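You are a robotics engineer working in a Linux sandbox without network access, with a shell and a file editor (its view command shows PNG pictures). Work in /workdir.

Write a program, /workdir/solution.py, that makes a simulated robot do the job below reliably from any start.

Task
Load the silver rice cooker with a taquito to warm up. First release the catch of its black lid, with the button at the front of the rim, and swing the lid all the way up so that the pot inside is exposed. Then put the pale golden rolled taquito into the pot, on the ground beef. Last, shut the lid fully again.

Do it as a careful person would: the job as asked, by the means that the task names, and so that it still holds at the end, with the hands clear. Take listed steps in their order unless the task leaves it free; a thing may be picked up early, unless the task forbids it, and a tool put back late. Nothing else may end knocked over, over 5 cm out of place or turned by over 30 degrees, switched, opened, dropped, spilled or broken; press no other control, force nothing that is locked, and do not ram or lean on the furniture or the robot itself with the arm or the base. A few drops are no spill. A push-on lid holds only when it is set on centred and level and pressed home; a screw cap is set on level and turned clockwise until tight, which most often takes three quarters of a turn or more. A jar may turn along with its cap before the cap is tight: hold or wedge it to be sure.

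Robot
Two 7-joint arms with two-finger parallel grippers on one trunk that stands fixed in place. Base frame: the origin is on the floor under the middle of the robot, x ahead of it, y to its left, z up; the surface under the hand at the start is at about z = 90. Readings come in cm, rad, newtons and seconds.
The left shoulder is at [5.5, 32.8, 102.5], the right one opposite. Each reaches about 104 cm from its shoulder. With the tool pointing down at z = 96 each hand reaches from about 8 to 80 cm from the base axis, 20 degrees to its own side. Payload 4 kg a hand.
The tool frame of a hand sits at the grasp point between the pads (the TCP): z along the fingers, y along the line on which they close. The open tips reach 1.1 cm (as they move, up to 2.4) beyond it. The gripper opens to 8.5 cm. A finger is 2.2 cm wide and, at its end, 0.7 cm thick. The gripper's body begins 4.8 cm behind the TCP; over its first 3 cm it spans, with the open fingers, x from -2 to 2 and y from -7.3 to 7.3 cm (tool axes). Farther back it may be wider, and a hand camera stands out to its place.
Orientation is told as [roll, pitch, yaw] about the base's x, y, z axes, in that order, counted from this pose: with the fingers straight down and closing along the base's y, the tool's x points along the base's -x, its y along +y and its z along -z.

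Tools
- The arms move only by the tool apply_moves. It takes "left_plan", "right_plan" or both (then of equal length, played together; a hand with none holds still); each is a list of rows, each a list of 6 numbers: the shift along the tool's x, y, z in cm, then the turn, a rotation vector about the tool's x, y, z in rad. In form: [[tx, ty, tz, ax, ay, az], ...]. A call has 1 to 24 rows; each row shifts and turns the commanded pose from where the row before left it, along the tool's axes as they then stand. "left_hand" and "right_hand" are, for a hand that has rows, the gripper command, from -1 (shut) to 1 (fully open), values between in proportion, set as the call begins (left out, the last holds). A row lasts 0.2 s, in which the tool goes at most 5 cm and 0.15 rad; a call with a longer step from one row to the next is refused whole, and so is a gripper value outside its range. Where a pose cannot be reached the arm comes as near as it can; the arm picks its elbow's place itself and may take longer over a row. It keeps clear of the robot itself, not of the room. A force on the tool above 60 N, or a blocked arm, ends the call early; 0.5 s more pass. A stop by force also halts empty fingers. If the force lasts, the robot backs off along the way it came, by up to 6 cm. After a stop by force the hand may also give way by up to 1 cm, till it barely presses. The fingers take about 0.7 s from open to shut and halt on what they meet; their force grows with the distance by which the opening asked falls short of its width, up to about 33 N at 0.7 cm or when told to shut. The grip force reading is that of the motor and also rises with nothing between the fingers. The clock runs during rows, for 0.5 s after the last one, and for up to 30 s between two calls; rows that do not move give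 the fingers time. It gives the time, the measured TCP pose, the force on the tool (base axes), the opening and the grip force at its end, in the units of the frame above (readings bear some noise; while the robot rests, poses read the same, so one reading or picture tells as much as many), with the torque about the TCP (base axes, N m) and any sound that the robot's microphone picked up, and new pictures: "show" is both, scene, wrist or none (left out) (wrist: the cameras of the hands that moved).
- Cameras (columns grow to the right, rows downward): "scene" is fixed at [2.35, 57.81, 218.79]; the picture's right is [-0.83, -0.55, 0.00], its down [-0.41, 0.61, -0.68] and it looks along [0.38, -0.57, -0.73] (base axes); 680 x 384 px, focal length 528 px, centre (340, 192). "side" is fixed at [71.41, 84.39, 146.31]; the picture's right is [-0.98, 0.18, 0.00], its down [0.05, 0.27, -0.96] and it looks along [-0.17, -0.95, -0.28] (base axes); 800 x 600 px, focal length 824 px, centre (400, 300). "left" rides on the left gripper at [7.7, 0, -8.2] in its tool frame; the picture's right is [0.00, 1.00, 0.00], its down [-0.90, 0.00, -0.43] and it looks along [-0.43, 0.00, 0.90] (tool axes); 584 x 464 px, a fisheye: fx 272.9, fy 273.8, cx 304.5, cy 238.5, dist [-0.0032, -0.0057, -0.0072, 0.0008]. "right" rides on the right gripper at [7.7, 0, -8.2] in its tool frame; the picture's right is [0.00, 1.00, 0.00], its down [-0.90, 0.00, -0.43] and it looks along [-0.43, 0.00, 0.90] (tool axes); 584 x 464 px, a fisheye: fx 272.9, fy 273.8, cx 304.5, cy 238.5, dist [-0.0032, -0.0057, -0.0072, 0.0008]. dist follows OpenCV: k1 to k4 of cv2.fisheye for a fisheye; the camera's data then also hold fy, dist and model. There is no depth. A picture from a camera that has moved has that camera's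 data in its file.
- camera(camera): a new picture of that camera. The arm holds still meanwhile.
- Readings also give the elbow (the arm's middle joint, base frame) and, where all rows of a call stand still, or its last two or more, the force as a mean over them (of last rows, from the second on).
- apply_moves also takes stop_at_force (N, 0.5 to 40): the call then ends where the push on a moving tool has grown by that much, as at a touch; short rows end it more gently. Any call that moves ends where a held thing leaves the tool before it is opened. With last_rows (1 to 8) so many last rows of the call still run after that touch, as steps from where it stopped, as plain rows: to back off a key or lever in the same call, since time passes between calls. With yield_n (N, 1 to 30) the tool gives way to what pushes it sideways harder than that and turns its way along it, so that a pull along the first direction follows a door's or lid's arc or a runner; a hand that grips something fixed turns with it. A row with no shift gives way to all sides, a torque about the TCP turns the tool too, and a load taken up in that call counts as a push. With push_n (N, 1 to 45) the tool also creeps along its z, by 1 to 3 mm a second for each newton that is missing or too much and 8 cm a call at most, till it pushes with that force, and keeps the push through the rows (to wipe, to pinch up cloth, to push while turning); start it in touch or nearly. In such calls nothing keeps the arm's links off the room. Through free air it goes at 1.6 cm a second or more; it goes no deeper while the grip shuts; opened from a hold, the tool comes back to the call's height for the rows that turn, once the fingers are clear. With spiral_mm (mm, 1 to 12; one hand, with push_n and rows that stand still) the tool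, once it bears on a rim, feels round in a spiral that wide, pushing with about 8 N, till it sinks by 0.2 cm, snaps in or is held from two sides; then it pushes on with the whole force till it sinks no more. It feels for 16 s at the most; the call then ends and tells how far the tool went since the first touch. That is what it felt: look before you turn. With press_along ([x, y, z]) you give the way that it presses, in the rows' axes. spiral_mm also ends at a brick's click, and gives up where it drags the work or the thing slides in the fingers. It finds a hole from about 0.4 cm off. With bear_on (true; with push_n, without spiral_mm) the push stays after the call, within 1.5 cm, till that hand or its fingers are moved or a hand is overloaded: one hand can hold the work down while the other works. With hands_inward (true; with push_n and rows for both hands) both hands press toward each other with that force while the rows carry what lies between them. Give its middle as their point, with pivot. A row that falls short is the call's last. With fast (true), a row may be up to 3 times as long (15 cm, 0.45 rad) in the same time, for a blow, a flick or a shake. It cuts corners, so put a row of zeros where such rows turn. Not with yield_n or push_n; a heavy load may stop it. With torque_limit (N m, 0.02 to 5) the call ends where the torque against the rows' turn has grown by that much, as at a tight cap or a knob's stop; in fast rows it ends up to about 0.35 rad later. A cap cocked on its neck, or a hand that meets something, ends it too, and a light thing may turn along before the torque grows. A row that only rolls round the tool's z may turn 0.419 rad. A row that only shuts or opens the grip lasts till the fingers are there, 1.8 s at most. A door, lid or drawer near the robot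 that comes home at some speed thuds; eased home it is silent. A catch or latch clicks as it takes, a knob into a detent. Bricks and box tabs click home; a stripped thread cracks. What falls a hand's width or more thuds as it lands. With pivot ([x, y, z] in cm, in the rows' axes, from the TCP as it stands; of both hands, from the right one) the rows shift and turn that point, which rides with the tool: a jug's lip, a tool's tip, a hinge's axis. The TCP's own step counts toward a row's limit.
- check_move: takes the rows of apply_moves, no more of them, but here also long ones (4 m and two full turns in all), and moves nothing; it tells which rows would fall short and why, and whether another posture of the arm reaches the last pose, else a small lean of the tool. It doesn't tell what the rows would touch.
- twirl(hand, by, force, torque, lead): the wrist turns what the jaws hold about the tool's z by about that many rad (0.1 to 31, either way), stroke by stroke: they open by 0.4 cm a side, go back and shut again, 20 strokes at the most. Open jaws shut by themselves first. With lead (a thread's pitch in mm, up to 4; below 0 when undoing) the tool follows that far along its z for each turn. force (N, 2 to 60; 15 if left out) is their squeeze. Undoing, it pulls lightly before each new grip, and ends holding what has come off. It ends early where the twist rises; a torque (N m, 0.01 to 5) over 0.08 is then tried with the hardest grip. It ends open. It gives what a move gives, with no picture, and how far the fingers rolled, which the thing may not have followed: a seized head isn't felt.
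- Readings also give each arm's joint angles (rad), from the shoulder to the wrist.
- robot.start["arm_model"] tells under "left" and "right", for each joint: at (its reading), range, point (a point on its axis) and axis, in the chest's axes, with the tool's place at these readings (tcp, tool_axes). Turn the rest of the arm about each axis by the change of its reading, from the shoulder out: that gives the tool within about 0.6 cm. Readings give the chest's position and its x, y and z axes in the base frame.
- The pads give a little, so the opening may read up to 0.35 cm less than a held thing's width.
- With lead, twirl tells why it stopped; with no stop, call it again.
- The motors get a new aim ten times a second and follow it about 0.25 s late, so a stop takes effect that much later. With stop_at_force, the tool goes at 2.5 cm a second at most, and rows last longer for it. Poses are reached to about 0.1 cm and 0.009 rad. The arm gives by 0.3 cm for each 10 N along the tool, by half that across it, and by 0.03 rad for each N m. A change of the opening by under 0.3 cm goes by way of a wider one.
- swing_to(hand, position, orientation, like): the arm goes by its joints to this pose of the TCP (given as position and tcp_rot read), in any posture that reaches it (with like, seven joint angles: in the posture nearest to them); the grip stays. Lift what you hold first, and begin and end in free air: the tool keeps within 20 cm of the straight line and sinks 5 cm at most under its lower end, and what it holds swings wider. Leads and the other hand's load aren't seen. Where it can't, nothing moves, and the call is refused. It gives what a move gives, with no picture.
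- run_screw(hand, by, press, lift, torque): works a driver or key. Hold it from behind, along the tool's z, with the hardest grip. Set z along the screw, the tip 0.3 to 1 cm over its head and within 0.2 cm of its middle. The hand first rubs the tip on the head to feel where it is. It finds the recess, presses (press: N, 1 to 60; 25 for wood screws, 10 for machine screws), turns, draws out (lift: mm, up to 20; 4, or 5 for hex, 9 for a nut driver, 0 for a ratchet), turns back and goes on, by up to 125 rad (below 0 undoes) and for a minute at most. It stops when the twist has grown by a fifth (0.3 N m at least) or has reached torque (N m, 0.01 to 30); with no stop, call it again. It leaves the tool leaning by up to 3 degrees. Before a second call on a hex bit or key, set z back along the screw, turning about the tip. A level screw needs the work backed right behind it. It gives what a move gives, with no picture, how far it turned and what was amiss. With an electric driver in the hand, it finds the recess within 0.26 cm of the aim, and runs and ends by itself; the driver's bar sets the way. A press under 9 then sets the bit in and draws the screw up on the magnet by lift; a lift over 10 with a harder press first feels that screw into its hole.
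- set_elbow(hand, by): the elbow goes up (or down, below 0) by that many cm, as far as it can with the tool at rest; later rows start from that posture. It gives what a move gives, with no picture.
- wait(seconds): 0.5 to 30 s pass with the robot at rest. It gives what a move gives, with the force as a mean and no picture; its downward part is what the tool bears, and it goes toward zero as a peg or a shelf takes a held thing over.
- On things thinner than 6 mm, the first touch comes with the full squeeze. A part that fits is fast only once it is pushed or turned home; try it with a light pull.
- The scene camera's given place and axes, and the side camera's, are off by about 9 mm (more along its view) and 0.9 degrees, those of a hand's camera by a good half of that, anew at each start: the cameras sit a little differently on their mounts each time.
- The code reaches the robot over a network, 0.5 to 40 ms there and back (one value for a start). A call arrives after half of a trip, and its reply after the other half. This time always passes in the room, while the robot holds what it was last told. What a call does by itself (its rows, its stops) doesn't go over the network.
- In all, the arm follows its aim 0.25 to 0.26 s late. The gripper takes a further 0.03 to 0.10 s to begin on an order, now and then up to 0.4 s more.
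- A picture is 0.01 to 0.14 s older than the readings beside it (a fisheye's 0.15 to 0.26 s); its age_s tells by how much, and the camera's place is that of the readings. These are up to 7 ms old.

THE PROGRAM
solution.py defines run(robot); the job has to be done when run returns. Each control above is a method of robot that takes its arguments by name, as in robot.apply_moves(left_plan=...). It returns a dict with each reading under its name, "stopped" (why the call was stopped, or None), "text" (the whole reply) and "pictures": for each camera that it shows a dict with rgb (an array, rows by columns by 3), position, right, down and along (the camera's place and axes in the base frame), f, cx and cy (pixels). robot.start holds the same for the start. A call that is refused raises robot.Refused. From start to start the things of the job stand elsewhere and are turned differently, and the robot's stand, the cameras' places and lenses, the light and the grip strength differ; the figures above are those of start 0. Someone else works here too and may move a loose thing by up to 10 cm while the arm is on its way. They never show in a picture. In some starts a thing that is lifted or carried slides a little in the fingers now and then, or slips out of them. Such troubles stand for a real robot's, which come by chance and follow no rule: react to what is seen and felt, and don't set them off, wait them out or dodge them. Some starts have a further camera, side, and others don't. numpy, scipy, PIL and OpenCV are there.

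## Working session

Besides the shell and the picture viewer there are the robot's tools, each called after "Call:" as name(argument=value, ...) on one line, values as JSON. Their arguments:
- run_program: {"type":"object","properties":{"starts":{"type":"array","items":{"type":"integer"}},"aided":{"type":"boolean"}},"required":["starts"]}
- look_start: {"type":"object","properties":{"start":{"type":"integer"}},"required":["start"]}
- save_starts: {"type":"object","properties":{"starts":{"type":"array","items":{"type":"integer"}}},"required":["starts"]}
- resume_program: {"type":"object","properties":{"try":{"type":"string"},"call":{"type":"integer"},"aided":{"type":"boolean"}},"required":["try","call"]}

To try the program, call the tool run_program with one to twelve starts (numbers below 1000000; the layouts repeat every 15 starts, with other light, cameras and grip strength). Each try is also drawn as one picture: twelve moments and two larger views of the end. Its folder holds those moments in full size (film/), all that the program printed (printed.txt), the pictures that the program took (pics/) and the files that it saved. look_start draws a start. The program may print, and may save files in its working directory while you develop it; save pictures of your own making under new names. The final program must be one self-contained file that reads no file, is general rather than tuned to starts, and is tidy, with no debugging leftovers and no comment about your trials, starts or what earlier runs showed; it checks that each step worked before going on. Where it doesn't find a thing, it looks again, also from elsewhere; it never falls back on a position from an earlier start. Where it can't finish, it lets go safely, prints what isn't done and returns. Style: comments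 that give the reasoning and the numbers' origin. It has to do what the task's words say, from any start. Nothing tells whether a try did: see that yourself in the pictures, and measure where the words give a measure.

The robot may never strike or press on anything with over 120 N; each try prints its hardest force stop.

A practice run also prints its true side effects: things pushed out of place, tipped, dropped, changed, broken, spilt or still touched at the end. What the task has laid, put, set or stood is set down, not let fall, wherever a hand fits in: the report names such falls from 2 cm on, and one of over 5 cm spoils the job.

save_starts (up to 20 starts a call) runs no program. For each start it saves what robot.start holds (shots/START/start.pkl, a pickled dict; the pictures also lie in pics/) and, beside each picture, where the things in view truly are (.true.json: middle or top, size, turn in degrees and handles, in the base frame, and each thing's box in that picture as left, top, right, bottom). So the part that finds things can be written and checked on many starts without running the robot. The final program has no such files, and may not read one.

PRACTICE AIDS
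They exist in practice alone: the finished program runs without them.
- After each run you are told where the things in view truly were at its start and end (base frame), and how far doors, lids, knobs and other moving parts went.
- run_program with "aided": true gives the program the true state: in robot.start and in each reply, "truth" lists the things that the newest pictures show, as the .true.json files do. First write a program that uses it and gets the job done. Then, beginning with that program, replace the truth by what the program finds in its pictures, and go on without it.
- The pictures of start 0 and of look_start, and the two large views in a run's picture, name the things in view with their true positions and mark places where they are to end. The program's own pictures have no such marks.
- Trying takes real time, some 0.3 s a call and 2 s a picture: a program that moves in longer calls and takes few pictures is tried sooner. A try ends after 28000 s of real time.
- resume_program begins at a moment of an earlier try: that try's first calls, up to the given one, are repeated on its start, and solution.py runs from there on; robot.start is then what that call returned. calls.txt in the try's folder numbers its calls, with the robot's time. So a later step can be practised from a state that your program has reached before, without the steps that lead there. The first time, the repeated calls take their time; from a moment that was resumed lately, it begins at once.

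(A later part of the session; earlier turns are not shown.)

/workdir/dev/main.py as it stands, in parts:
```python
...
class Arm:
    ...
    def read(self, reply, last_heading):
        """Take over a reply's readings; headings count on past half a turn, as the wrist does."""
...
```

Call:
run_program(starts=[105,106,107,108,109,110,111,112,113,114,115,116], aided=false)

```text
start 105: the program ran to its end; ended at 104 s after 69 calls; force stops 0; side effects: none; picture: runs/020_start105/film.png
truly, at the start (base frame, cm): rice cooker lid middle [77.6, 1.7, 108.1], turned to 1.2 degrees (shut 0.0, open 91.0); taquito middle [37.0, -26.6, 90.9], turned -80.0 degrees; black air fryer plug middle [54.0, -58.8, 106.2], turned -180.0 degrees; small bowl middle [57.0, 49.5, 92.0], turned -90.0 degrees; cooking spoon middle [65.5, -31.5, 91.5], turned 68.0 degrees; potato wedge bag middle [70.8, 27.1, 92.0]; lid release button middle [68.5, 8.0, 102.8], slid to -0.0 (shut 0.0, open 0.4); taco shell middle [60.2, 62.3, 93.2], turned 4.0 degrees
truly, at the end (base frame, cm): rice cooker lid middle [77.6, 1.7, 108.1], turned to 1.2 degrees (shut 0.0, open 91.0); taquito middle [77.2, 1.7, 103.5], turned -35.0 degrees; lid release button middle [68.5, 8.0, 102.8], slid to -0.0 (shut 0.0, open 0.4); potato wedge bag middle [70.8, 27.1, 92.0]; cook button middle [71.0, -7.1, 96.3], slid to -0.0 (shut 0.0, open 0.2); rice cooker middle [78.0, 1.4, 98.2], turned -124.0 degrees; orange air fryer heat dial middle [87.4, 25.8, 116.7], turned to 0.0 degrees (shut 0.0, open 240.0); orange air fryer timer dial middle [90.3, 13.4, 116.7], turned to 0.0 degrees (shut 0.0, open 240.0); small bowl middle [57.0, 49.5, 92.0], turned -90.0 degrees; orange air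 fryer basket middle [97.5, 21.6, 100.2], turned -77.0 degrees; cooking spoon middle [65.5, -31.5, 91.5], turned 68.0 degrees; black air fryer heat dial middle [91.1, -36.8, 114.9], turned to 0.0 degrees (shut 0.0, open 240.0)
truly, parts that move: rice cooker lid turns from 0 (shut) to 91 (open) degrees: 1.2 at the start, -0 to 91 on the way, 1.2 at the end; lid release button slides from 0 (shut) to 4 (open) mm: -0 at the start, -0 to 2.9 on the way, -0 at the end; cook button slides from 0 (shut) to 2 (open) mm: -0 at the start, -0 to -0 on the way, -0 at the end; orange air fryer heat dial turns from 0 (shut) to 240 (open) degrees: 0 at the start, 0 to 0 on the way, 0 at the end; orange air fryer timer dial turns from 0 (shut) to 240 (open) degrees: 0 at the start, 0 to 0 on the way, 0 at the end; black air fryer heat dial turns from 0 (shut) to 240 (open) degrees: 0 at the start, 0 to 0 on the way, 0 at the end; black air fryer timer dial turns from 0 (shut) to 240 (open) degrees: 0 at the start, 0 to 0 on the way, 0 at the end
Done: the taquito was laid on the beef and the lid is shut.

start 106: the program ran to its end; ended at 101 s after 69 calls; force stops 0; side effects: none; picture: runs/020_start106/film.png
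truly, at the start (base frame, cm): rice cooker lid middle [72.6, 6.7, 108.1], turned to 1.2 degrees (shut 0.0, open 91.0); taquito middle [30.9, -1.4, 90.9], turned -47.0 degrees; inner pot middle [72.5, 6.8, 99.8], turned -124.0 degrees; black air fryer plug middle [49.0, -53.8, 106.2], turned -180.0 degrees; cooking spoon middle [60.5, -26.5, 91.5], turned 68.0 degrees; small bowl middle [52.0, 54.5, 92.0], turned -90.0 degrees; lid release button middle [63.5, 13.0, 102.8], slid to -0.0 (shut 0.0, open 0.4); potato wedge bag middle [65.8, 32.1, 92.0]; black air fryer heat dial middle [86.1, -31.8, 114.9], turned to 0.0 degrees (shut 0.0, open 240.0); black air fryer timer dial middle [86.1, -41.8, 114.9], turned to 0.0 degrees (shut 0.0, open 240.0); cook button middle [66.0, -2.1, 96.3], slid to -0.0 (shut 0.0, open 0.2); warm button middle [69.3, -3.7, 96.3], slid to -0.0 (shut 0.0, open 0.2); packet drawer middle [39.6, -33.9, 74.2], slid to 0.0 (shut 0.0, open 34.0); black air fryer cord middle [78.6, -53.2, 91.7]; taco shell middle [55.2, 67.3, 93.2], turned 4.0 degrees
truly, at the end (base frame, cm): rice cooker lid middle [72.6, 6.7, 108.1], turned to 1.2 degrees (shut 0.0, open 91.0); taquito middle [72.1, 6.7, 103.5], turned -35.0 degrees; inner pot middle [72.5, 6.8, 99.8], turned -124.0 degrees; lid release button middle [63.5, 13.0, 102.8], slid to -0.0 (shut 0.0, open 0.4); potato wedge bag middle [65.8, 32.1, 92.0]; cook button middle [66.0, -2.1, 96.3], slid to -0.0 (shut 0.0, open 0.2); rice cooker middle [73.0, 6.4, 98.2], turned -124.0 degrees; orange air fryer heat dial middle [82.4, 30.8, 116.7], turned to 0.0 degrees (shut 0.0, open 240.0); orange air fryer timer dial middle [85.3, 18.4, 116.7], turned to 0.0 degrees (shut 0.0, open 240.0);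 orange air fryer basket middle [92.5, 26.6, 100.2], turned -77.0 degrees; cooking spoon middle [60.5, -26.5, 91.5], turned 68.0 degrees; small bowl middle [52.0, 54.5, 92.0], turned -90.0 degrees; black air fryer heat dial middle [86.1, -31.8, 114.9], turned to 0.0 degrees (shut 0.0, open 240.0)
truly, parts that move: rice cooker lid turns from 0 (shut) to 91 (open) degrees: 1.2 at the start, -0 to 91 on the way, 1.2 at the end; lid release button slides from 0 (shut) to 4 (open) mm: -0 at the start, -0 to 3.1 on the way, -0 at the end; black air fryer heat dial turns from 0 (shut) to 240 (open) degrees: 0 at the start, 0 to 0 on the way, 0 at the end; black air fryer timer dial turns from 0 (shut) to 240 (open) degrees: 0 at the start, 0 to 0 on the way, 0 at the end; cook button slides from 0 (shut) to 2 (open) mm: -0 at the start, -0 to -0 on the way, -0 at the end; warm button slides from 0 (shut) to 2 (open) mm: -0 at the start, -0 to -0 on the way, -0 at the end; packet drawer slides from 0 (shut) to 340 (open) mm: 0 at the start, 0 to 0 on the way, 0 at the end; orange air fryer heat dial turns from 0 (shut) to 240 (open) degrees: 0 at the start, 0 to 0 on the way, 0 at the end
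Done: the taquito was laid on the beef and the lid is shut.

start 107: the program ran to its end; ended at 139 s after 99 calls; force stops 0; side effects: none; picture: runs/020_start107/film.png
truly, at the start (base frame, cm): rice cooker lid middle [77.6, 6.7, 108.1], turned to 1.2 degrees (shut 0.0, open 91.0); taquito middle [42.1, 10.3, 90.9], turned 13.0 degrees; inner pot middle [77.5, 6.8, 99.8], turned -124.0 degrees; black air fryer plug middle [54.0, -53.8, 106.2], turned -180.0 degrees; cooking spoon middle [65.5, -26.5, 91.5], turned 68.0 degrees; small bowl middle [57.0, 54.5, 92.0], turned -90.0 degrees; lid release button middle [68.5, 13.0, 102.8], slid to -0.0 (shut 0.0, open 0.4); packet drawer middle [44.6, -33.9, 74.2], slid to 0.0 (shut 0.0, open 34.0); potato wedge bag middle [70.8, 32.1, 92.0]; black air fryer heat dial middle [91.1, -31.8, 114.9], turned to 0.0 degrees (shut 0.0, open 240.0); cook button middle [71.0, -2.1, 96.3], slid to -0.0 (shut 0.0, open 0.2); warm button middle [74.3, -3.7, 96.3], slid to -0.0 (shut 0.0, open 0.2); black air fryer timer dial middle [91.1, -41.8, 114.9], turned to 0.0 degrees (shut 0.0, open 240.0); black air fryer cord middle [83.6, -53.2, 91.7]
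truly, at the end (base frame, cm): rice cooker lid middle [77.6, 6.7, 108.1], turned to 1.2 degrees (shut 0.0, open 91.0); taquito middle [77.1, 6.7, 103.5], turned -35.0 degrees; inner pot middle [77.5, 6.8, 99.8], turned -124.0 degrees; lid release button middle [68.5, 13.0, 102.8], slid to -0.0 (shut 0.0, open 0.4); potato wedge bag middle [70.8, 32.1, 92.0]; cook button middle [71.0, -2.1, 96.3], slid to -0.0 (shut 0.0, open 0.2); rice cooker middle [78.0, 6.4, 98.2], turned -124.0 degrees; orange air fryer heat dial middle [87.4, 30.8, 116.7], turned to 0.0 degrees (shut 0.0, open 240.0); orange air fryer timer dial middle [90.3, 18.4, 116.7], turned to 0.0 degrees (shut 0.0, open 240.0); orange air fryer basket middle [97.5, 26.6, 100.2], turned -77.0 degrees; small bowl middle [57.0, 54.5, 92.0], turned -90.0 degrees; cooking spoon middle [65.5, -26.5, 91.5], turned 68.0 degrees; black air fryer heat dial middle [91.1, -31.8, 114.9], turned to 0.0 degrees (shut 0.0, open 240.0); linen drawer middle [44.6, 8.4, 74.2], slid to 0.0 (shut 0.0, open 34.0)
truly, parts that move: rice cooker lid turns from 0 (shut) to 91 (open) degrees: 1.2 at the start, -0 to 91 on the way, 1.2 at the end; lid release button slides from 0 (shut) to 4 (open) mm: -0 at the start, -0 to 3 on the way, -0 at the end; packet drawer slides from 0 (shut) to 340 (open) mm: 0 at the start, 0 to 0 on the way, 0 at the end; black air fryer heat dial turns from 0 (shut) to 240 (open) degrees: 0 at the start, 0 to 0 on the way, 0 at the end; cook button slides from 0 (shut) to 2 (open) mm: -0 at the start, -0 to -0 on the way, -0 at the end; warm button slides from 0 (shut) to 2 (open) mm: -0 at the start, -0 to -0 on the way, -0 at the end; black air fryer timer dial turns from 0 (shut) to 240 (open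) degrees: 0 at the start, 0 to 0 on the way, 0 at the end; linen drawer slides from 0 (shut) to 340 (open) mm: 0 at the start, 0 to 0 on the way, 0 at the end
Looking for it again: the taquito slipped out of the fingers.
Done: the taquito was laid on the beef and the lid is shut.

start 108: the program ran to its end; ended at 109 s after 72 calls; force stops 0; side effects: none; picture: runs/020_start108/film.png
truly, at the start (base frame, cm): rice cooker lid middle [72.6, 6.7, 108.1], turned to 1.2 degrees (shut 0.0, open 91.0); taquito middle [43.0, 17.0, 90.9], turned 68.0 degrees; black air fryer plug middle [49.0, -53.8, 106.2], turned -180.0 degrees; cooking spoon middle [60.5, -26.5, 91.5], turned 68.0 degrees; small bowl middle [52.0, 54.5, 92.0], turned -90.0 degrees; lid release button middle [63.5, 13.0, 102.8], slid to -0.0 (shut 0.0, open 0.4); potato wedge bag middle [65.8, 32.1, 92.0]; black air fryer heat dial middle [86.1, -31.8, 114.9], turned to 0.0 degrees (shut 0.0, open 240.0); black air fryer timer dial middle [86.1, -41.8, 114.9], turned to 0.0 degrees (shut 0.0, open 240.0); cook button middle [66.0, -2.1, 96.3], slid to -0.0 (shut 0.0, open 0.2); warm button middle [69.3, -3.7, 96.3], slid to -0.0 (shut 0.0, open 0.2); packet drawer middle [39.6, -33.9, 74.2], slid to 0.0 (shut 0.0, open 34.0); black air fryer cord middle [78.6, -53.2, 91.7]; taco shell middle [55.2, 67.3, 93.2], turned 4.0 degrees
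truly, at the end (base frame, cm): rice cooker lid middle [72.6, 6.7, 108.1], turned to 1.2 degrees (shut 0.0, open 91.0); taquito middle [73.0, 6.1, 103.5], turned -35.0 degrees; lid release button middle [63.5, 13.0, 102.8], slid to -0.0 (shut 0.0, open 0.4); potato wedge bag middle [65.8, 32.1, 92.0]; cook button middle [66.0, -2.1, 96.3], slid to -0.0 (shut 0.0, open 0.2); rice cooker middle [73.0, 6.4, 98.2], turned -124.0 degrees; orange air fryer heat dial middle [82.4, 30.8, 116.7], turned to 0.0 degrees (shut 0.0, open 240.0); orange air fryer timer dial middle [85.3, 18.4, 116.7], turned to 0.0 degrees (shut 0.0, open 240.0); orange air fryer basket middle [92.5, 26.6, 100.2], turned -77.0 degrees; cooking spoon middle [60.5, -26.5, 91.5], turned 68.0 degrees; small bowl middle [52.0, 54.5, 92.0], turned -90.0 degrees; black air fryer heat dial middle [86.1, -31.8, 114.9], turned to 0.0 degrees (shut 0.0, open 240.0); linen drawer middle [39.6, 8.4, 74.2], slid to 0.0 (shut 0.0, open 34.0)
truly, parts that move: rice cooker lid turns from 0 (shut) to 91 (open) degrees: 1.2 at the start, -0 to 91 on the way, 1.2 at the end; lid release button slides from 0 (shut) to 4 (open) mm: -0 at the start, -0 to 3.3 on the way, -0 at the end; black air fryer heat dial turns from 0 (shut) to 240 (open) degrees: 0 at the start, 0 to 0 on the way, 0 at the end; black air fryer timer dial turns from 0 (shut) to 240 (open) degrees: 0 at the start, 0 to 0 on the way, 0 at the end; cook button slides from 0 (shut) to 2 (open) mm: -0 at the start, -0 to -0 on the way, -0 at the end; warm button slides from 0 (shut) to 2 (open) mm: -0 at the start, -0 to -0 on the way, -0 at the end; packet drawer slides from 0 (shut) to 340 (open) mm: 0 at the start, 0 to 0 on the way, 0 at the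 end; linen drawer slides from 0 (shut) to 340 (open) mm: 0 at the start, 0 to 0 on the way, 0 at the end
Done: the taquito was laid on the beef and the lid is shut.

start 109: the program ran to its end; ended at 103 s after 70 calls; force stops 0; side effects: none; picture: runs/020_start109/film.png
truly, at the start (base frame, cm): rice cooker lid middle [77.6, 1.7, 108.1], turned to 1.2 degrees (shut 0.0, open 91.0); taquito middle [35.5, 2.9, 90.9], turned 152.0 degrees; black air fryer plug middle [54.0, -58.8, 106.2], turned -180.0 degrees; small bowl middle [57.0, 49.5, 92.0], turned -90.0 degrees; cooking spoon middle [65.5, -31.5, 91.5], turned 68.0 degrees; potato wedge bag middle [70.8, 27.1, 92.0]; lid release button middle [68.5, 8.0, 102.8], slid to -0.0 (shut 0.0, open 0.4); taco shell middle [60.2, 62.3, 93.2], turned 4.0 degrees
truly, at the end (base frame, cm): rice cooker lid middle [77.6, 1.7, 108.1], turned to 1.2 degrees (shut 0.0, open 91.0); taquito middle [77.0, 1.7, 103.5], turned 145.0 degrees; lid release button middle [68.5, 8.0, 102.8], slid to -0.0 (shut 0.0, open 0.4); potato wedge bag middle [70.8, 27.1, 92.0]; cook button middle [71.0, -7.1, 96.3], slid to -0.0 (shut 0.0, open 0.2); rice cooker middle [78.0, 1.4, 98.2], turned -124.0 degrees; orange air fryer heat dial middle [87.4, 25.8, 116.7], turned to 0.0 degrees (shut 0.0, open 240.0); orange air fryer timer dial middle [90.3, 13.4, 116.7], turned to 0.0 degrees (shut 0.0, open 240.0); small bowl middle [57.0, 49.5, 92.0], turned -90.0 degrees; orange air fryer basket middle [97.5, 21.6, 100.2], turned -77.0 degrees; cooking spoon middle [65.5, -31.5, 91.5], turned 68.0 degrees; black air fryer heat dial middle [91.1, -36.8, 114.9], turned to 0.0 degrees (shut 0.0, open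 240.0)
truly, parts that move: rice cooker lid turns from 0 (shut) to 91 (open) degrees: 1.2 at the start, -0 to 91 on the way, 1.2 at the end; lid release button slides from 0 (shut) to 4 (open) mm: -0 at the start, -0 to 3.6 on the way, -0 at the end; cook button slides from 0 (shut) to 2 (open) mm: -0 at the start, -0 to -0 on the way, -0 at the end; orange air fryer heat dial turns from 0 (shut) to 240 (open) degrees: 0 at the start, 0 to 0 on the way, 0 at the end; orange air fryer timer dial turns from 0 (shut) to 240 (open) degrees: 0 at the start, 0 to 0 on the way, 0 at the end; warm button slides from 0 (shut) to 2 (open) mm: -0 at the start, -0 to -0 on the way, -0 at the end; black air fryer heat dial turns from 0 (shut) to 240 (open) degrees: 0 at the start, 0 to 0 on the way, 0 at the end; black air fryer timer dial turns from 0 (shut) to 240 (open) degrees: 0 at the start, 0 to 0 on the way, 0 at the end
Done: the taquito was laid on the beef and the lid is shut.

start 110: the program ran to its end; ended at 103 s after 69 calls; force stops 0; side effects: none; picture: runs/020_start110/film.png
truly, at the start (base frame, cm): rice cooker lid middle [77.6, 6.7, 108.1], turned to 1.2 degrees (shut 0.0, open 91.0); taquito middle [39.7, 5.4, 90.9], turned 17.0 degrees; black air fryer plug middle [54.0, -53.8, 106.2], turned -180.0 degrees; cooking spoon middle [65.5, -26.5, 91.5], turned 68.0 degrees; small bowl middle [57.0, 54.5, 92.0], turned -90.0 degrees; lid release button middle [68.5, 13.0, 102.8], slid to -0.0 (shut 0.0, open 0.4); potato wedge bag middle [70.8, 32.1, 92.0]
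truly, at the end (base frame, cm): rice cooker lid middle [77.6, 6.7, 108.1], turned to 1.2 degrees (shut 0.0, open 91.0); taquito middle [77.2, 6.6, 103.5], turned -35.0 degrees; lid release button middle [68.5, 13.0, 102.8], slid to -0.0 (shut 0.0, open 0.4); potato wedge bag middle [70.8, 32.1, 92.0]; rice cooker middle [78.0, 6.4, 98.2], turned -124.0 degrees; orange air fryer heat dial middle [87.4, 30.8, 116.7], turned to 0.0 degrees (shut 0.0, open 240.0); orange air fryer timer dial middle [90.3, 18.4, 116.7], turned to 0.0 degrees (shut 0.0, open 240.0); orange air fryer basket middle [97.5, 26.6, 100.2], turned -77.0 degrees; small bowl middle [57.0, 54.5, 92.0], turned -90.0 degrees; cooking spoon middle [65.5, -26.5, 91.5], turned 68.0 degrees; black air fryer heat dial middle [91.1, -31.8, 114.9], turned to 0.0 degrees (shut 0.0, open 240.0)
truly, parts that move: rice cooker lid turns from 0 (shut) to 91 (open) degrees: 1.2 at the start, -0 to 91 on the way, 1.2 at the end; lid release button slides from 0 (shut) to 4 (open) mm: -0 at the start, -0 to 3.1 on the way, -0 at the end; cook button slides from 0 (shut) to 2 (open) mm: -0 at the start, -0 to -0 on the way, -0 at the end; warm button slides from 0 (shut) to 2 (open) mm: -0 at the start, -0 to -0 on the way, -0 at the end; orange air fryer heat dial turns from 0 (shut) to 240 (open) degrees: 0 at the start, 0 to 0 on the way, 0 at the end; orange air fryer timer dial turns from 0 (shut) to 240 (open) degrees: 0 at the start, 0 to 0 on the way, 0 at the end; black air fryer heat dial turns from 0 (shut) to 240 (open) degrees: 0 at the start, 0 to 0 on the way, 0 at the end; black air fryer timer dial turns from 0 (shut) to 240 (open) degrees: 0 at the start, 0 to 0 on the way, 0 at the end
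Done: the taquito was laid on the beef and the lid is shut.

start 111: the program ran to its end; ended at 99 s after 69 calls; force stops 0; side effects: none; picture: runs/020_start111/film.png
truly, at the start (base frame, cm): rice cooker lid middle [77.6, 6.7, 108.1], turned to 1.2 degrees (shut 0.0, open 91.0); taquito middle [50.8, 15.2, 90.9], turned 117.0 degrees; black air fryer plug middle [54.0, -53.8, 106.2], turned -180.0 degrees; cooking spoon middle [65.5, -26.5, 91.5], turned 68.0 degrees; small bowl middle [57.0, 54.5, 92.0], turned -90.0 degrees; lid release button middle [68.5, 13.0, 102.8], slid to -0.0 (shut 0.0, open 0.4); potato wedge bag middle [70.8, 32.1, 92.0]
truly, at the end (base frame, cm): rice cooker lid middle [77.6, 6.7, 108.1], turned to 1.2 degrees (shut 0.0, open 91.0); taquito middle [77.0, 6.7, 103.5], turned 145.0 degrees; lid release button middle [68.5, 13.0, 102.8], slid to -0.0 (shut 0.0, open 0.4); potato wedge bag middle [70.8, 32.1, 92.0]; cook button middle [71.0, -2.1, 96.3], slid to -0.0 (shut 0.0, open 0.2); warm button middle [74.3, -3.7, 96.3], slid to -0.0 (shut 0.0, open 0.2); rice cooker middle [78.0, 6.4, 98.2], turned -124.0 degrees; orange air fryer heat dial middle [87.4, 30.8, 116.7], turned to 0.0 degrees (shut 0.0, open 240.0); orange air fryer timer dial middle [90.3, 18.4, 116.7], turned to 0.0 degrees (shut 0.0, open 240.0); orange air fryer basket middle [97.5, 26.6, 100.2], turned -77.0 degrees; cooking spoon middle [65.5, -26.5, 91.5], turned 68.0 degrees; small bowl middle [57.0, 54.5, 92.0], turned -90.0 degrees; black air fryer heat dial middle [91.1, -31.8, 114.9], turned to 0.0 degrees (shut 0.0, open 240.0)
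truly, parts that move: rice cooker lid turns from 0 (shut) to 91 (open) degrees: 1.2 at the start, -0 to 91 on the way, 1.2 at the end; lid release button slides from 0 (shut) to 4 (open) mm: -0 at the start, -0 to 3.2 on the way, -0 at the end; cook button slides from 0 (shut) to 2 (open) mm: -0 at the start, -0 to -0 on the way, -0 at the end; warm button slides from 0 (shut) to 2 (open) mm: -0 at the start, -0 to -0 on the way, -0 at the end; orange air fryer heat dial turns from 0 (shut) to 240 (open) degrees: 0 at the start, 0 to 0 on the way, 0 at the end; orange air fryer timer dial turns from 0 (shut) to 240 (open) degrees: 0 at the start, 0 to 0 on the way, 0 at the end; black air fryer heat dial turns from 0 (shut) to 240 (open) degrees: 0 at the start, 0 to 0 on the way, 0 at the end; black air fryer timer dial turns from 0 (shut) to 240 (open) degrees: 0 at the start, 0 to 0 on the way, 0 at the end
Done: the taquito was laid on the beef and the lid is shut.

start 112: the program ran to its end; ended at 112 s after 72 calls; force stops 0; side effects: none; picture: runs/020_start112/film.png
truly, at the start (base frame, cm): rice cooker lid middle [82.6, 6.7, 108.1], turned to 1.2 degrees (shut 0.0, open 91.0); taquito middle [54.3, 15.5, 90.9], turned 70.0 degrees; black air fryer plug middle [59.0, -53.8, 106.2], turned -180.0 degrees; cooking spoon middle [70.5, -26.5, 91.5], turned 68.0 degrees; small bowl middle [62.0, 54.5, 92.0], turned -90.0 degrees; lid release button middle [73.5, 13.0, 102.8], slid to -0.0 (shut 0.0, open 0.4); potato wedge bag middle [75.8, 32.1, 92.0]
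truly, at the end (base frame, cm): rice cooker lid middle [82.6, 6.7, 108.1], turned to 1.2 degrees (shut 0.0, open 91.0); taquito middle [82.3, 6.6, 103.5], turned -35.0 degrees; lid release button middle [73.5, 13.0, 102.8], slid to -0.0 (shut 0.0, open 0.4); potato wedge bag middle [75.8, 32.1, 92.0]; cook button middle [76.0, -2.1, 96.3], slid to -0.0 (shut 0.0, open 0.2); rice cooker middle [83.0, 6.4, 98.2], turned -124.0 degrees; orange air fryer heat dial middle [92.4, 30.8, 116.7], turned to 0.0 degrees (shut 0.0, open 240.0); orange air fryer timer dial middle [95.3, 18.4, 116.7], turned to 0.0 degrees (shut 0.0, open 240.0); orange air fryer basket middle [102.5, 26.6, 100.2], turned -77.0 degrees; small bowl middle [62.0, 54.5, 92.0], turned -90.0 degrees; cooking spoon middle [70.5, -26.5, 91.5], turned 68.0 degrees; black air fryer heat dial middle [96.1, -31.8, 114.9], turned to 0.0 degrees (shut 0.0, open 240.0)
truly, parts that move: rice cooker lid turns from 0 (shut) to 91 (open) degrees: 1.2 at the start, -0 to 91 on the way, 1.2 at the end; lid release button slides from 0 (shut) to 4 (open) mm: -0 at the start, -0 to 2.9 on the way, -0 at the end; cook button slides from 0 (shut) to 2 (open) mm: -0 at the start, -0 to -0 on the way, -0 at the end; warm button slides from 0 (shut) to 2 (open) mm: -0 at the start, -0 to -0 on the way, -0 at the end; orange air fryer heat dial turns from 0 (shut) to 240 (open) degrees: 0 at the start, 0 to 0 on the way, 0 at the end; orange air fryer timer dial turns from 0 (shut) to 240 (open) degrees: 0 at the start, 0 to 0 on the way, 0 at the end; black air fryer heat dial turns from 0 (shut) to 240 (open) degrees: 0 at the start, 0 to 0 on the way, 0 at the end; black air fryer timer dial turns from 0 (shut) to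 240 (open) degrees: 0 at the start, 0 to 0 on the way, 0 at the end
Done: the taquito was laid on the beef and the lid is shut.

start 113: the program ran to its end; ended at 116 s after 79 calls; force stops 0; side effects: none; picture: runs/020_start113/film.png
truly, at the start (base frame, cm): rice cooker lid middle [82.6, 6.7, 108.1], turned to 1.2 degrees (shut 0.0, open 91.0); taquito middle [41.7, -8.8, 90.9], turned -6.0 degrees; black air fryer plug middle [59.0, -53.8, 106.2], turned -180.0 degrees; cooking spoon middle [70.5, -26.5, 91.5], turned 68.0 degrees; lid release button middle [73.5, 13.0, 102.8], slid to -0.0 (shut 0.0, open 0.4); potato wedge bag middle [75.8, 32.1, 92.0]; cook button middle [76.0, -2.1, 96.3], slid to -0.0 (shut 0.0, open 0.2)
truly, at the end (base frame, cm): rice cooker lid middle [82.6, 6.7, 108.1], turned to 1.2 degrees (shut 0.0, open 91.0); taquito middle [82.6, 7.2, 103.5], turned -33.0 degrees; lid release button middle [73.5, 13.0, 102.8], slid to -0.0 (shut 0.0, open 0.4); potato wedge bag middle [75.8, 32.1, 92.0]; cook button middle [76.0, -2.1, 96.3], slid to -0.0 (shut 0.0, open 0.2); rice cooker middle [83.0, 6.4, 98.2], turned -124.0 degrees; orange air fryer heat dial middle [92.4, 30.8, 116.7], turned to 0.0 degrees (shut 0.0, open 240.0); orange air fryer timer dial middle [95.3, 18.4, 116.7], turned to 0.0 degrees (shut 0.0, open 240.0); orange air fryer basket middle [102.5, 26.6, 100.2], turned -77.0 degrees; cooking spoon middle [70.5, -26.5, 91.5], turned 68.0 degrees; small bowl middle [62.0, 54.5, 92.0], turned -90.0 degrees; black air fryer heat dial middle [96.1, -31.8, 114.9], turned to 0.0 degrees (shut 0.0, open 240.0)
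truly, parts that move: rice cooker lid turns from 0 (shut) to 91 (open) degrees: 1.2 at the start, -0 to 91 on the way, 1.2 at the end; lid release button slides from 0 (shut) to 4 (open) mm: -0 at the start, -0 to 3 on the way, -0 at the end; cook button slides from 0 (shut) to 2 (open) mm: -0 at the start, -0 to -0 on the way, -0 at the end; warm button slides from 0 (shut) to 2 (open) mm: -0 at the start, -0 to -0 on the way, -0 at the end; orange air fryer heat dial turns from 0 (shut) to 240 (open) degrees: 0 at the start, 0 to 0 on the way, 0 at the end; orange air fryer timer dial turns from 0 (shut) to 240 (open) degrees: 0 at the start, 0 to 0 on the way, 0 at the end; black air fryer heat dial turns from 0 (shut) to 240 (open) degrees: 0 at the start, 0 to 0 on the way, 0 at the end; black air fryer timer dial turns from 0 (shut) to 240 (open) degrees: 0 at the start, 0 to 0 on the way, 0 at the end
Done: the taquito was laid on the beef and the lid is shut.

start 114: the program ran to its end; ended at 103 s after 69 calls; force stops 0; side effects: none; picture: runs/020_start114/film.png
truly, at the start (base frame, cm): rice cooker lid middle [72.6, 11.7, 108.1], turned to 1.2 degrees (shut 0.0, open 91.0); taquito middle [27.1, -0.4, 90.9], turned 106.0 degrees; inner pot middle [72.5, 11.8, 99.8], turned -124.0 degrees; black air fryer plug middle [49.0, -48.8, 106.2], turned -180.0 degrees; cooking spoon middle [60.5, -21.5, 91.5], turned 68.0 degrees; lid release button middle [63.5, 18.0, 102.8], slid to -0.0 (shut 0.0, open 0.4); potato wedge bag middle [65.8, 37.1, 92.0]; black air fryer timer dial middle [86.1, -36.8, 114.9], turned to 0.0 degrees (shut 0.0, open 240.0); small bowl middle [52.0, 59.5, 92.0], turned -90.0 degrees; black air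 fryer heat dial middle [86.1, -26.8, 114.9], turned to 0.0 degrees (shut 0.0, open 240.0); black air fryer cord middle [78.6, -48.2, 91.7]; packet drawer middle [39.6, -28.9, 74.2], slid to 0.0 (shut 0.0, open 34.0); cook button middle [66.0, 2.9, 96.3], slid to -0.0 (shut 0.0, open 0.2); warm button middle [69.3, 1.3, 96.3], slid to -0.0 (shut 0.0, open 0.2); linen drawer middle [39.6, 13.4, 74.2], slid to 0.0 (shut 0.0, open 34.0); rice cooker middle [73.0, 11.4, 98.2], turned -124.0 degrees
truly, at the end (base frame, cm): rice cooker lid middle [72.6, 11.7, 108.1], turned to 1.2 degrees (shut 0.0, open 91.0); taquito middle [72.3, 11.6, 103.5], turned 145.0 degrees; inner pot middle [72.5, 11.8, 99.8], turned -124.0 degrees; lid release button middle [63.5, 18.0, 102.8], slid to -0.0 (shut 0.0, open 0.4); potato wedge bag middle [65.8, 37.1, 92.0]; rice cooker middle [73.0, 11.4, 98.2], turned -124.0 degrees; orange air fryer heat dial middle [82.4, 35.8, 116.7], turned to 0.0 degrees (shut 0.0, open 240.0); orange air fryer timer dial middle [85.3, 23.4, 116.7], turned to 0.0 degrees (shut 0.0, open 240.0); cooking spoon middle [60.5, -21.5, 91.5], turned 68.0 degrees; orange air fryer basket middle [92.5, 31.6, 100.2], turned -77.0 degrees; small bowl middle [52.0, 59.5, 92.0], turned -90.0 degrees; black air fryer heat dial middle [86.1, -26.8, 114.9], turned to 0.0 degrees (shut 0.0, open 240.0); linen drawer middle [39.6, 13.4, 74.2], slid to 0.0 (shut 0.0, open 34.0)
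truly, parts that move: rice cooker lid turns from 0 (shut) to 91 (open) degrees: 1.2 at the start, -0 to 91 on the way, 1.2 at the end; lid release button slides from 0 (shut) to 4 (open) mm: -0 at the start, -0 to 3.2 on the way, -0 at the end; black air fryer timer dial turns from 0 (shut) to 240 (open) degrees: 0 at the start, 0 to 0 on the way, 0 at the end; black air fryer heat dial turns from 0 (shut) to 240 (open) degrees: 0 at the start, 0 to 0 on the way, 0 at the end; packet drawer slides from 0 (shut) to 340 (open) mm: 0 at the start, 0 to 0 on the way, 0 at the end; cook button slides from 0 (shut) to 2 (open) mm: -0 at the start, -0 to -0 on the way, -0 at the end; warm button slides from 0 (shut) to 2 (open) mm: -0 at the start, -0 to -0 on the way, -0 at the end; linen drawer slides from 0 (shut) to 340 (open) mm: 0 at the start, 0 to 0 on the way, 0 at the end
Done: the taquito was laid on the beef and the lid is shut.

start 115: the program ran to its end; ended at 101 s after 70 calls; force stops 0; side effects: none; picture: runs/020_start115/film.png
truly, at the start (base frame, cm): rice cooker lid middle [82.6, 1.7, 108.1], turned to 1.2 degrees (shut 0.0, open 91.0); taquito middle [54.8, 5.7, 90.9], turned -161.0 degrees; inner pot middle [82.5, 1.8, 99.8], turned -124.0 degrees; black air fryer plug middle [59.0, -58.8, 106.2], turned -180.0 degrees; small bowl middle [62.0, 49.5, 92.0], turned -90.0 degrees; cooking spoon middle [70.5, -31.5, 91.5], turned 68.0 degrees; potato wedge bag middle [75.8, 27.1, 92.0]
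truly, at the end (base frame, cm): rice cooker lid middle [82.6, 1.7, 108.1], turned to 1.2 degrees (shut 0.0, open 91.0); taquito middle [82.1, 1.6, 103.5], turned 145.0 degrees; inner pot middle [82.5, 1.8, 99.8], turned -124.0 degrees; lid release button middle [73.5, 8.0, 102.8], slid to -0.0 (shut 0.0, open 0.4); potato wedge bag middle [75.8, 27.1, 92.0]; cook button middle [76.0, -7.1, 96.3], slid to -0.0 (shut 0.0, open 0.2); rice cooker middle [83.0, 1.4, 98.2], turned -125.0 degrees; orange air fryer heat dial middle [92.4, 25.8, 116.7], turned to 0.0 degrees (shut 0.0, open 240.0); orange air fryer timer dial middle [95.3, 13.4, 116.7], turned to 0.0 degrees (shut 0.0, open 240.0); orange air fryer basket middle [102.5, 21.6, 100.2], turned -77.0 degrees; small bowl middle [62.0, 49.5, 92.0], turned -90.0 degrees; cooking spoon middle [70.5, -31.5, 91.5], turned 68.0 degrees; black air fryer heat dial middle [96.1, -36.8, 114.9], turned to 0.0 degrees (shut 0.0, open 240.0)
truly, parts that move: rice cooker lid turns from 0 (shut) to 91 (open) degrees: 1.2 at the start, -0 to 91 on the way, 1.2 at the end; lid release button slides from 0 (shut) to 4 (open) mm: -0 at the start, -0 to 3.2 on the way, -0 at the end; cook button slides from 0 (shut) to 2 (open) mm: -0 at the start, -0 to -0 on the way, -0 at the end; orange air fryer heat dial turns from 0 (shut) to 240 (open) degrees: 0 at the start, 0 to 0 on the way, 0 at the end; orange air fryer timer dial turns from 0 (shut) to 240 (open) degrees: 0 at the start, 0 to 0 on the way, 0 at the end; warm button slides from 0 (shut) to 2 (open) mm: -0 at the start, -0 to -0 on the way, -0 at the end; black air fryer heat dial turns from 0 (shut) to 240 (open) degrees: 0 at the start, 0 to 0 on the way, 0 at the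 end; black air fryer timer dial turns from 0 (shut) to 240 (open) degrees: 0 at the start, 0 to 0 on the way, 0 at the end
Done: the taquito was laid on the beef and the lid is shut.

start 116: the program ran to its end; ended at 114 s after 80 calls; force stops 0; side effects: none; picture: runs/020_start116/film.png
truly, at the start (base frame, cm): rice cooker lid middle [82.6, 6.7, 108.1], turned to 1.2 degrees (shut 0.0, open 91.0); taquito middle [51.7, 3.3, 90.9], turned -10.0 degrees; inner pot middle [82.5, 6.8, 99.8], turned -124.0 degrees; black air fryer plug middle [59.0, -53.8, 106.2], turned -180.0 degrees; cooking spoon middle [70.5, -26.5, 91.5], turned 68.0 degrees; small bowl middle [62.0, 54.5, 92.0], turned -90.0 degrees; packet drawer middle [49.6, -33.9, 74.2], slid to 0.0 (shut 0.0, open 34.0); lid release button middle [73.5, 13.0, 102.8], slid to -0.0 (shut 0.0, open 0.4); potato wedge bag middle [75.8, 32.1, 92.0]
truly, at the end (base frame, cm): rice cooker lid middle [82.6, 6.7, 108.1], turned to 1.2 degrees (shut 0.0, open 91.0); taquito middle [83.1, 8.1, 95.0], turned -35.0 degrees; inner pot middle [82.5, 6.8, 99.8], turned -124.0 degrees; lid release button middle [73.5, 13.0, 102.8], slid to -0.0 (shut 0.0, open 0.4); potato wedge bag middle [75.8, 32.1, 92.0]; rice cooker middle [83.0, 6.4, 98.2], turned -124.0 degrees; orange air fryer heat dial middle [92.4, 30.8, 116.7], turned to 0.0 degrees (shut 0.0, open 240.0); orange air fryer timer dial middle [95.3, 18.4, 116.7], turned to 0.0 degrees (shut 0.0, open 240.0); orange air fryer basket middle [102.5, 26.6, 100.2], turned -77.0 degrees; cooking spoon middle [70.5, -26.5, 91.5], turned 68.0 degrees; small bowl middle [62.0, 54.5, 92.0], turned -90.0 degrees; black air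 fryer heat dial middle [96.1, -31.8, 114.9], turned to 0.0 degrees (shut 0.0, open 240.0); linen drawer middle [49.6, 8.4, 74.2], slid to 0.0 (shut 0.0, open 34.0)
truly, parts that move: rice cooker lid turns from 0 (shut) to 91 (open) degrees: 1.2 at the start, -0 to 91 on the way, 1.2 at the end; packet drawer slides from 0 (shut) to 340 (open) mm: 0 at the start, 0 to 0 on the way, 0 at the end; lid release button slides from 0 (shut) to 4 (open) mm: -0 at the start, -0 to 3 on the way, -0 at the end; linen drawer slides from 0 (shut) to 340 (open) mm: 0 at the start, 0 to 0 on the way, 0 at the end; cook button slides from 0 (shut) to 2 (open) mm: -0 at the start, -0 to -0 on the way, -0 at the end; warm button slides from 0 (shut) to 2 (open) mm: -0 at the start, -0 to -0 on the way, -0 at the end; orange air fryer heat dial turns from 0 (shut) to 240 (open) degrees: 0 at the start, 0 to 0 on the way, 0 at the end; orange air fryer timer dial turns from 0 (shut) to 240 (open) degrees: 0 at the start, 0 to 0 on the way, 0 at the end
Done: the taquito was laid on the beef and the lid is shut.
There was a thud while the lid came down: the taquito may have sunk into the beef.
```

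```bash
cd /workdir; for n in 105 106 107 108 109 110 111 112 113 114 115 116; do echo "== $n"; python3 -c "
w=eval(open('runs/020_start$n/wall.txt').read())
print(' '.join(f'{k}{c}:{t}' for k,c,t in w[-19:]))"; grep -E "right hand|thud" runs/020_start$n/log.txt | cut -c1-170; done; tail -32 runs/020_start116/log.txt | cut -c1-160
```

```text
== 105
a69.4:3.8 a71.6:6.6 a73.1:205.4 a74.0:109.0 a75.1:92.7 w76.1:82.9 a79.3:241.4 w80.3:2.5 a81.9:1.9 s88.8:9.8 a89.5:2.5 w90.5:1.2 a92.3:2.8 a96.0:5.4 a98.4:160.0 a100.3:138.9 a101.9:81.5 a102.6:29.5 w103.6:1.0
   apply_moves 100.3 [68.66, -1.23, 111.62] [0.2, 0.1, 1.0] 0.0 stopped in row 7 (right hand): the force on the tool changed by as muc ['heard: click']
== 106
a67.4:1.7 a69.5:7.6 a71.1:208.5 a72.0:141.1 a73.1:114.5 w74.1:82.5 a76.1:164.3 w77.1:84.9 a79.3:10.9 s86.5:11.0 a87.2:2.5 w88.3:1.4 a90.2:2.7 a93.7:4.8 a96.1:155.7 a98.1:153.2 a99.6:89.0 a100.3:31.0 w101.3:1.1
   apply_moves 98.1 [63.76, 3.54, 111.61] [0.2, -0.7, 0.1] 0.02 stopped in row 8 (right hand): the force on the tool changed by as muc ['heard: click']
== 107
a105.0:5.0 a107.1:81.8 a108.6:242.6 a110.3:188.4 a111.5:95.0 w112.5:84.9 a114.4:153.0 w115.4:79.3 a117.1:15.4 s124.1:11.7 a125.0:2.3 w126.0:1.3 a127.9:2.3 a131.6:4.9 a133.9:157.4 a136.0:128.1 a137.6:71.5 a138.3:14.6 w139.3:1.0
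   apply_moves 76.8 [49.86, 8.51, 110.03] [0.0, -0.1, 0.3] 1.14 stopped in row 7 (left hand): the held thing left the tool; the comman ['heard: thud']
   apply_moves 136.0 [68.59, 3.51, 111.59] [0.4, 0.8, 1.0] 0.01 stopped in row 8 (right hand): the force on the tool changed by as muc ['heard: click']
== 108
a73.5:1.8 a75.6:57.6 a77.3:277.9 a78.4:162.0 a79.5:103.3 w80.5:83.4 a82.7:178.6 w83.7:56.1 a86.1:3.4 s93.3:11.6 a94.1:2.2 w95.1:1.4 a96.9:2.9 a101.2:6.1 a103.7:170.6 a105.7:145.4 a107.3:88.1 a108.0:23.4 w109.0:0.9
   apply_moves 105.7 [63.82, 3.65, 111.62] [-0.4, -0.6, 0.8] 0.0 stopped in row 7 (right hand): the force on the tool changed by as muc ['heard: click']
== 109
a68.3:3.8 a71.2:168.9 a72.9:279.7 a73.8:107.4 a75.3:123.6 w76.3:85.8 a78.5:176.5 w79.5:79.4 a81.2:126.1 s88.1:64.0 a88.8:2.3 w89.8:1.3 a91.7:2.5 a95.2:4.9 a97.5:117.0 a99.6:88.0 a101.3:34.8 a102.0:14.0 w103.0:17.9
   apply_moves 99.6 [68.59, -1.29, 111.56] [-0.8, -0.1, 1.3] 0.02 stopped in row 8 (right hand): the force on the tool changed by as muc ['heard: click']
== 110
a70.0:2.1 a72.4:7.0 a73.9:209.7 a74.8:106.6 a75.8:91.5 w76.8:81.2 a78.4:127.5 w79.4:85.7 a81.0:35.9 s88.0:10.4 a88.7:2.4 w89.7:1.3 a91.5:2.4 a95.0:5.8 a97.3:163.7 a99.3:137.4 a100.8:84.5 a101.5:20.7 w102.5:1.2
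   apply_moves 99.3 [68.74, 3.73, 111.63] [-0.9, 0.7, 2.5] 0.0 stopped in row 7 (right hand): the force on the tool changed by as muc ['heard: click']
== 111
a65.8:3.4 a67.9:47.2 a69.4:238.8 a70.3:139.2 a71.4:134.0 w72.4:69.2 a74.9:185.1 w76.0:82.6 a77.6:129.6 s84.6:64.6 a85.3:2.4 w86.3:1.3 a88.1:2.9 a91.6:5.2 a93.9:159.8 a96.0:117.7 a97.5:63.6 a98.3:8.4 w99.3:0.7
   apply_moves 96.0 [68.63, 3.42, 111.58] [0.6, 0.9, 2.3] 0.0 stopped in row 8 (right hand): the force on the tool changed by as muc ['heard: click']
== 112
a76.8:3.3 a79.1:93.6 a80.7:208.6 a81.6:80.9 a82.9:107.0 w84.0:86.7 a86.0:158.9 w87.0:82.9 a88.7:134.9 s95.8:237.0 a96.5:1.0 w97.6:0.7 a99.5:1.6 a103.0:2.6 a106.1:52.3 a108.2:37.7 a110.5:22.4 a111.3:1.1 w112.3:0.7
   apply_moves 108.2 [73.86, 3.88, 111.63] [0.1, 0.6, 1.2] 0.01 stopped in row 8 (right hand): the force on the tool changed by as muc ['heard: click']
== 113
a80.6:2.4 s87.5:11.1 a88.2:2.4 w89.3:1.4 a91.1:2.5 a95.1:7.0 a96.7:3.4 a97.4:1.0 w98.4:1.3 s100.5:2.5 a101.2:1.4 w102.2:1.1 a104.0:2.0 a107.5:4.2 a109.9:167.4 a112.3:140.0 a113.9:68.0 a114.7:1.5 w115.7:1.0
   apply_moves 95.1 [91.94, -8.97, 122.21] [0.4, -1.4, 0.6] 0.0 stopped in row 4 (right hand): the force on the tool changed by as muc []
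   apply_moves 112.3 [73.92, 3.85, 111.65] [-0.8, -0.5, 1.8] 0.0 stopped in row 9 (right hand): the force on the tool changed by as muc ['heard: click']
== 114
a68.7:3.0 a71.6:8.2 a73.1:203.1 a74.2:149.2 a75.2:114.4 w76.2:79.6 a78.1:134.7 w79.1:6.1 a80.7:2.4 s88.0:10.8 a88.8:2.1 w89.8:1.3 a91.6:2.6 a95.2:5.3 a97.5:160.8 a99.5:152.9 a101.1:119.5 a101.8:43.6 w102.8:56.8
   apply_moves 99.5 [63.83, 8.64, 111.63] [0.3, -0.2, 1.6] 0.0 stopped in row 7 (right hand): the force on the tool changed by as muc ['heard: click']
== 115
a68.5:3.2 a70.2:5.5 a71.8:207.5 a72.7:141.7 a73.8:112.8 w74.8:83.6 a76.8:135.1 w77.8:2.5 a79.4:2.1 s86.1:9.8 a86.9:2.2 w87.9:1.3 a89.7:2.3 a93.2:5.0 a95.6:166.2 a97.7:161.8 a99.2:110.0 a99.9:27.3 w100.9:1.2
   apply_moves 97.7 [73.62, -1.26, 111.6] [0.2, -0.8, 1.9] 0.01 stopped in row 8 (right hand): the force on the tool changed by as muc ['heard: click']
== 116
a80.0:2.0 a83.1:218.0 a84.6:203.3 a85.7:92.4 a87.0:105.8 w88.0:63.7 a89.8:122.6 w90.8:2.6 a92.5:2.3 s99.4:11.5 a100.1:2.3 w101.1:1.3 a103.0:2.6 a106.6:5.5 a108.9:117.6 a110.9:4.5 a112.5:3.1 a113.2:2.8 w114.2:1.6
   apply_moves 108.9 [73.76, 3.57, 112.64] [-0.8, -0.3, -0.2] 0.0  ['heard: thud']
   apply_moves 110.9 [73.89, 3.44, 111.64] [-0.6, 0.4, 1.3] 0.0 stopped in row 7 (right hand): the force on the tool changed by as muc ['heard: click']
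  lid_angle 1.54
pic 7 [ 40.3   22.29 122.22] -80.3
  find_taquito [51.85  3.26 90.95] 2.96 1.0
check every row is in reach
pic 8 [ 49.18   3.64 102.64] -10.23
  find_taquito [51.4   3.34 90.95] 2.95 0.96
pic 9 [48.52  4.01 95.96] -11.08
  find_taquito None
pic 10 [ 40.18   4.81 121.61] -20.15
  find_taquito [56.2   8.81 90.95] 2.87 1.0
check every row is in reach
pic 11 [ 53.66   9.76 102.63] -15.68
  find_taquito [56.11  8.85 90.95] 2.87 1.0
pic 12 [53.58  9.37 96.34] -15.68
  find_taquito [56.1   8.84 90.95] 2.87 1.0
check every row is in reach
   apply_moves 70.2 [55.56, 9.16, 92.31] [0.1, -0.7, 1.0] 5.0 stopped in row 10 (left hand): the force on the tool changed by as muc []
pic 13 [ 54.76   9.03 110.28] -34.63
  front_end 6.7
  find_cooker 82.65 6.75 -0.57
pic 14 [ 74.2   12.43 113.38] -34.41
  find_taquito [ 82.59   6.27 103.55] 2.55 0.9
pic 15 [ 62.04  20.93 114.2 ] -34.27
  find_cooker 82.65 6.7 -0.6
pic 16 [ 62.04  20.86 114.3 ] -34.78
  find_cooker 82.65 6.75 -0.59
   apply_moves 108.9 [73.76, 3.57, 112.64] [-0.8, -0.3, -0.2] 0.0  ['heard: thud']
   apply_moves 110.9 [73.89, 3.44, 111.64] [-0.6, 0.4, 1.3] 0.0 stopped in row 7 (right hand): the force on the tool changed by as muc ['heard: click']
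pic 17 [ 61.95  20.79 114.31] -34.41
  find_cooker 82.65 6.75 -0.6
  lid_angle None
  pot_in_sight 0.0
```

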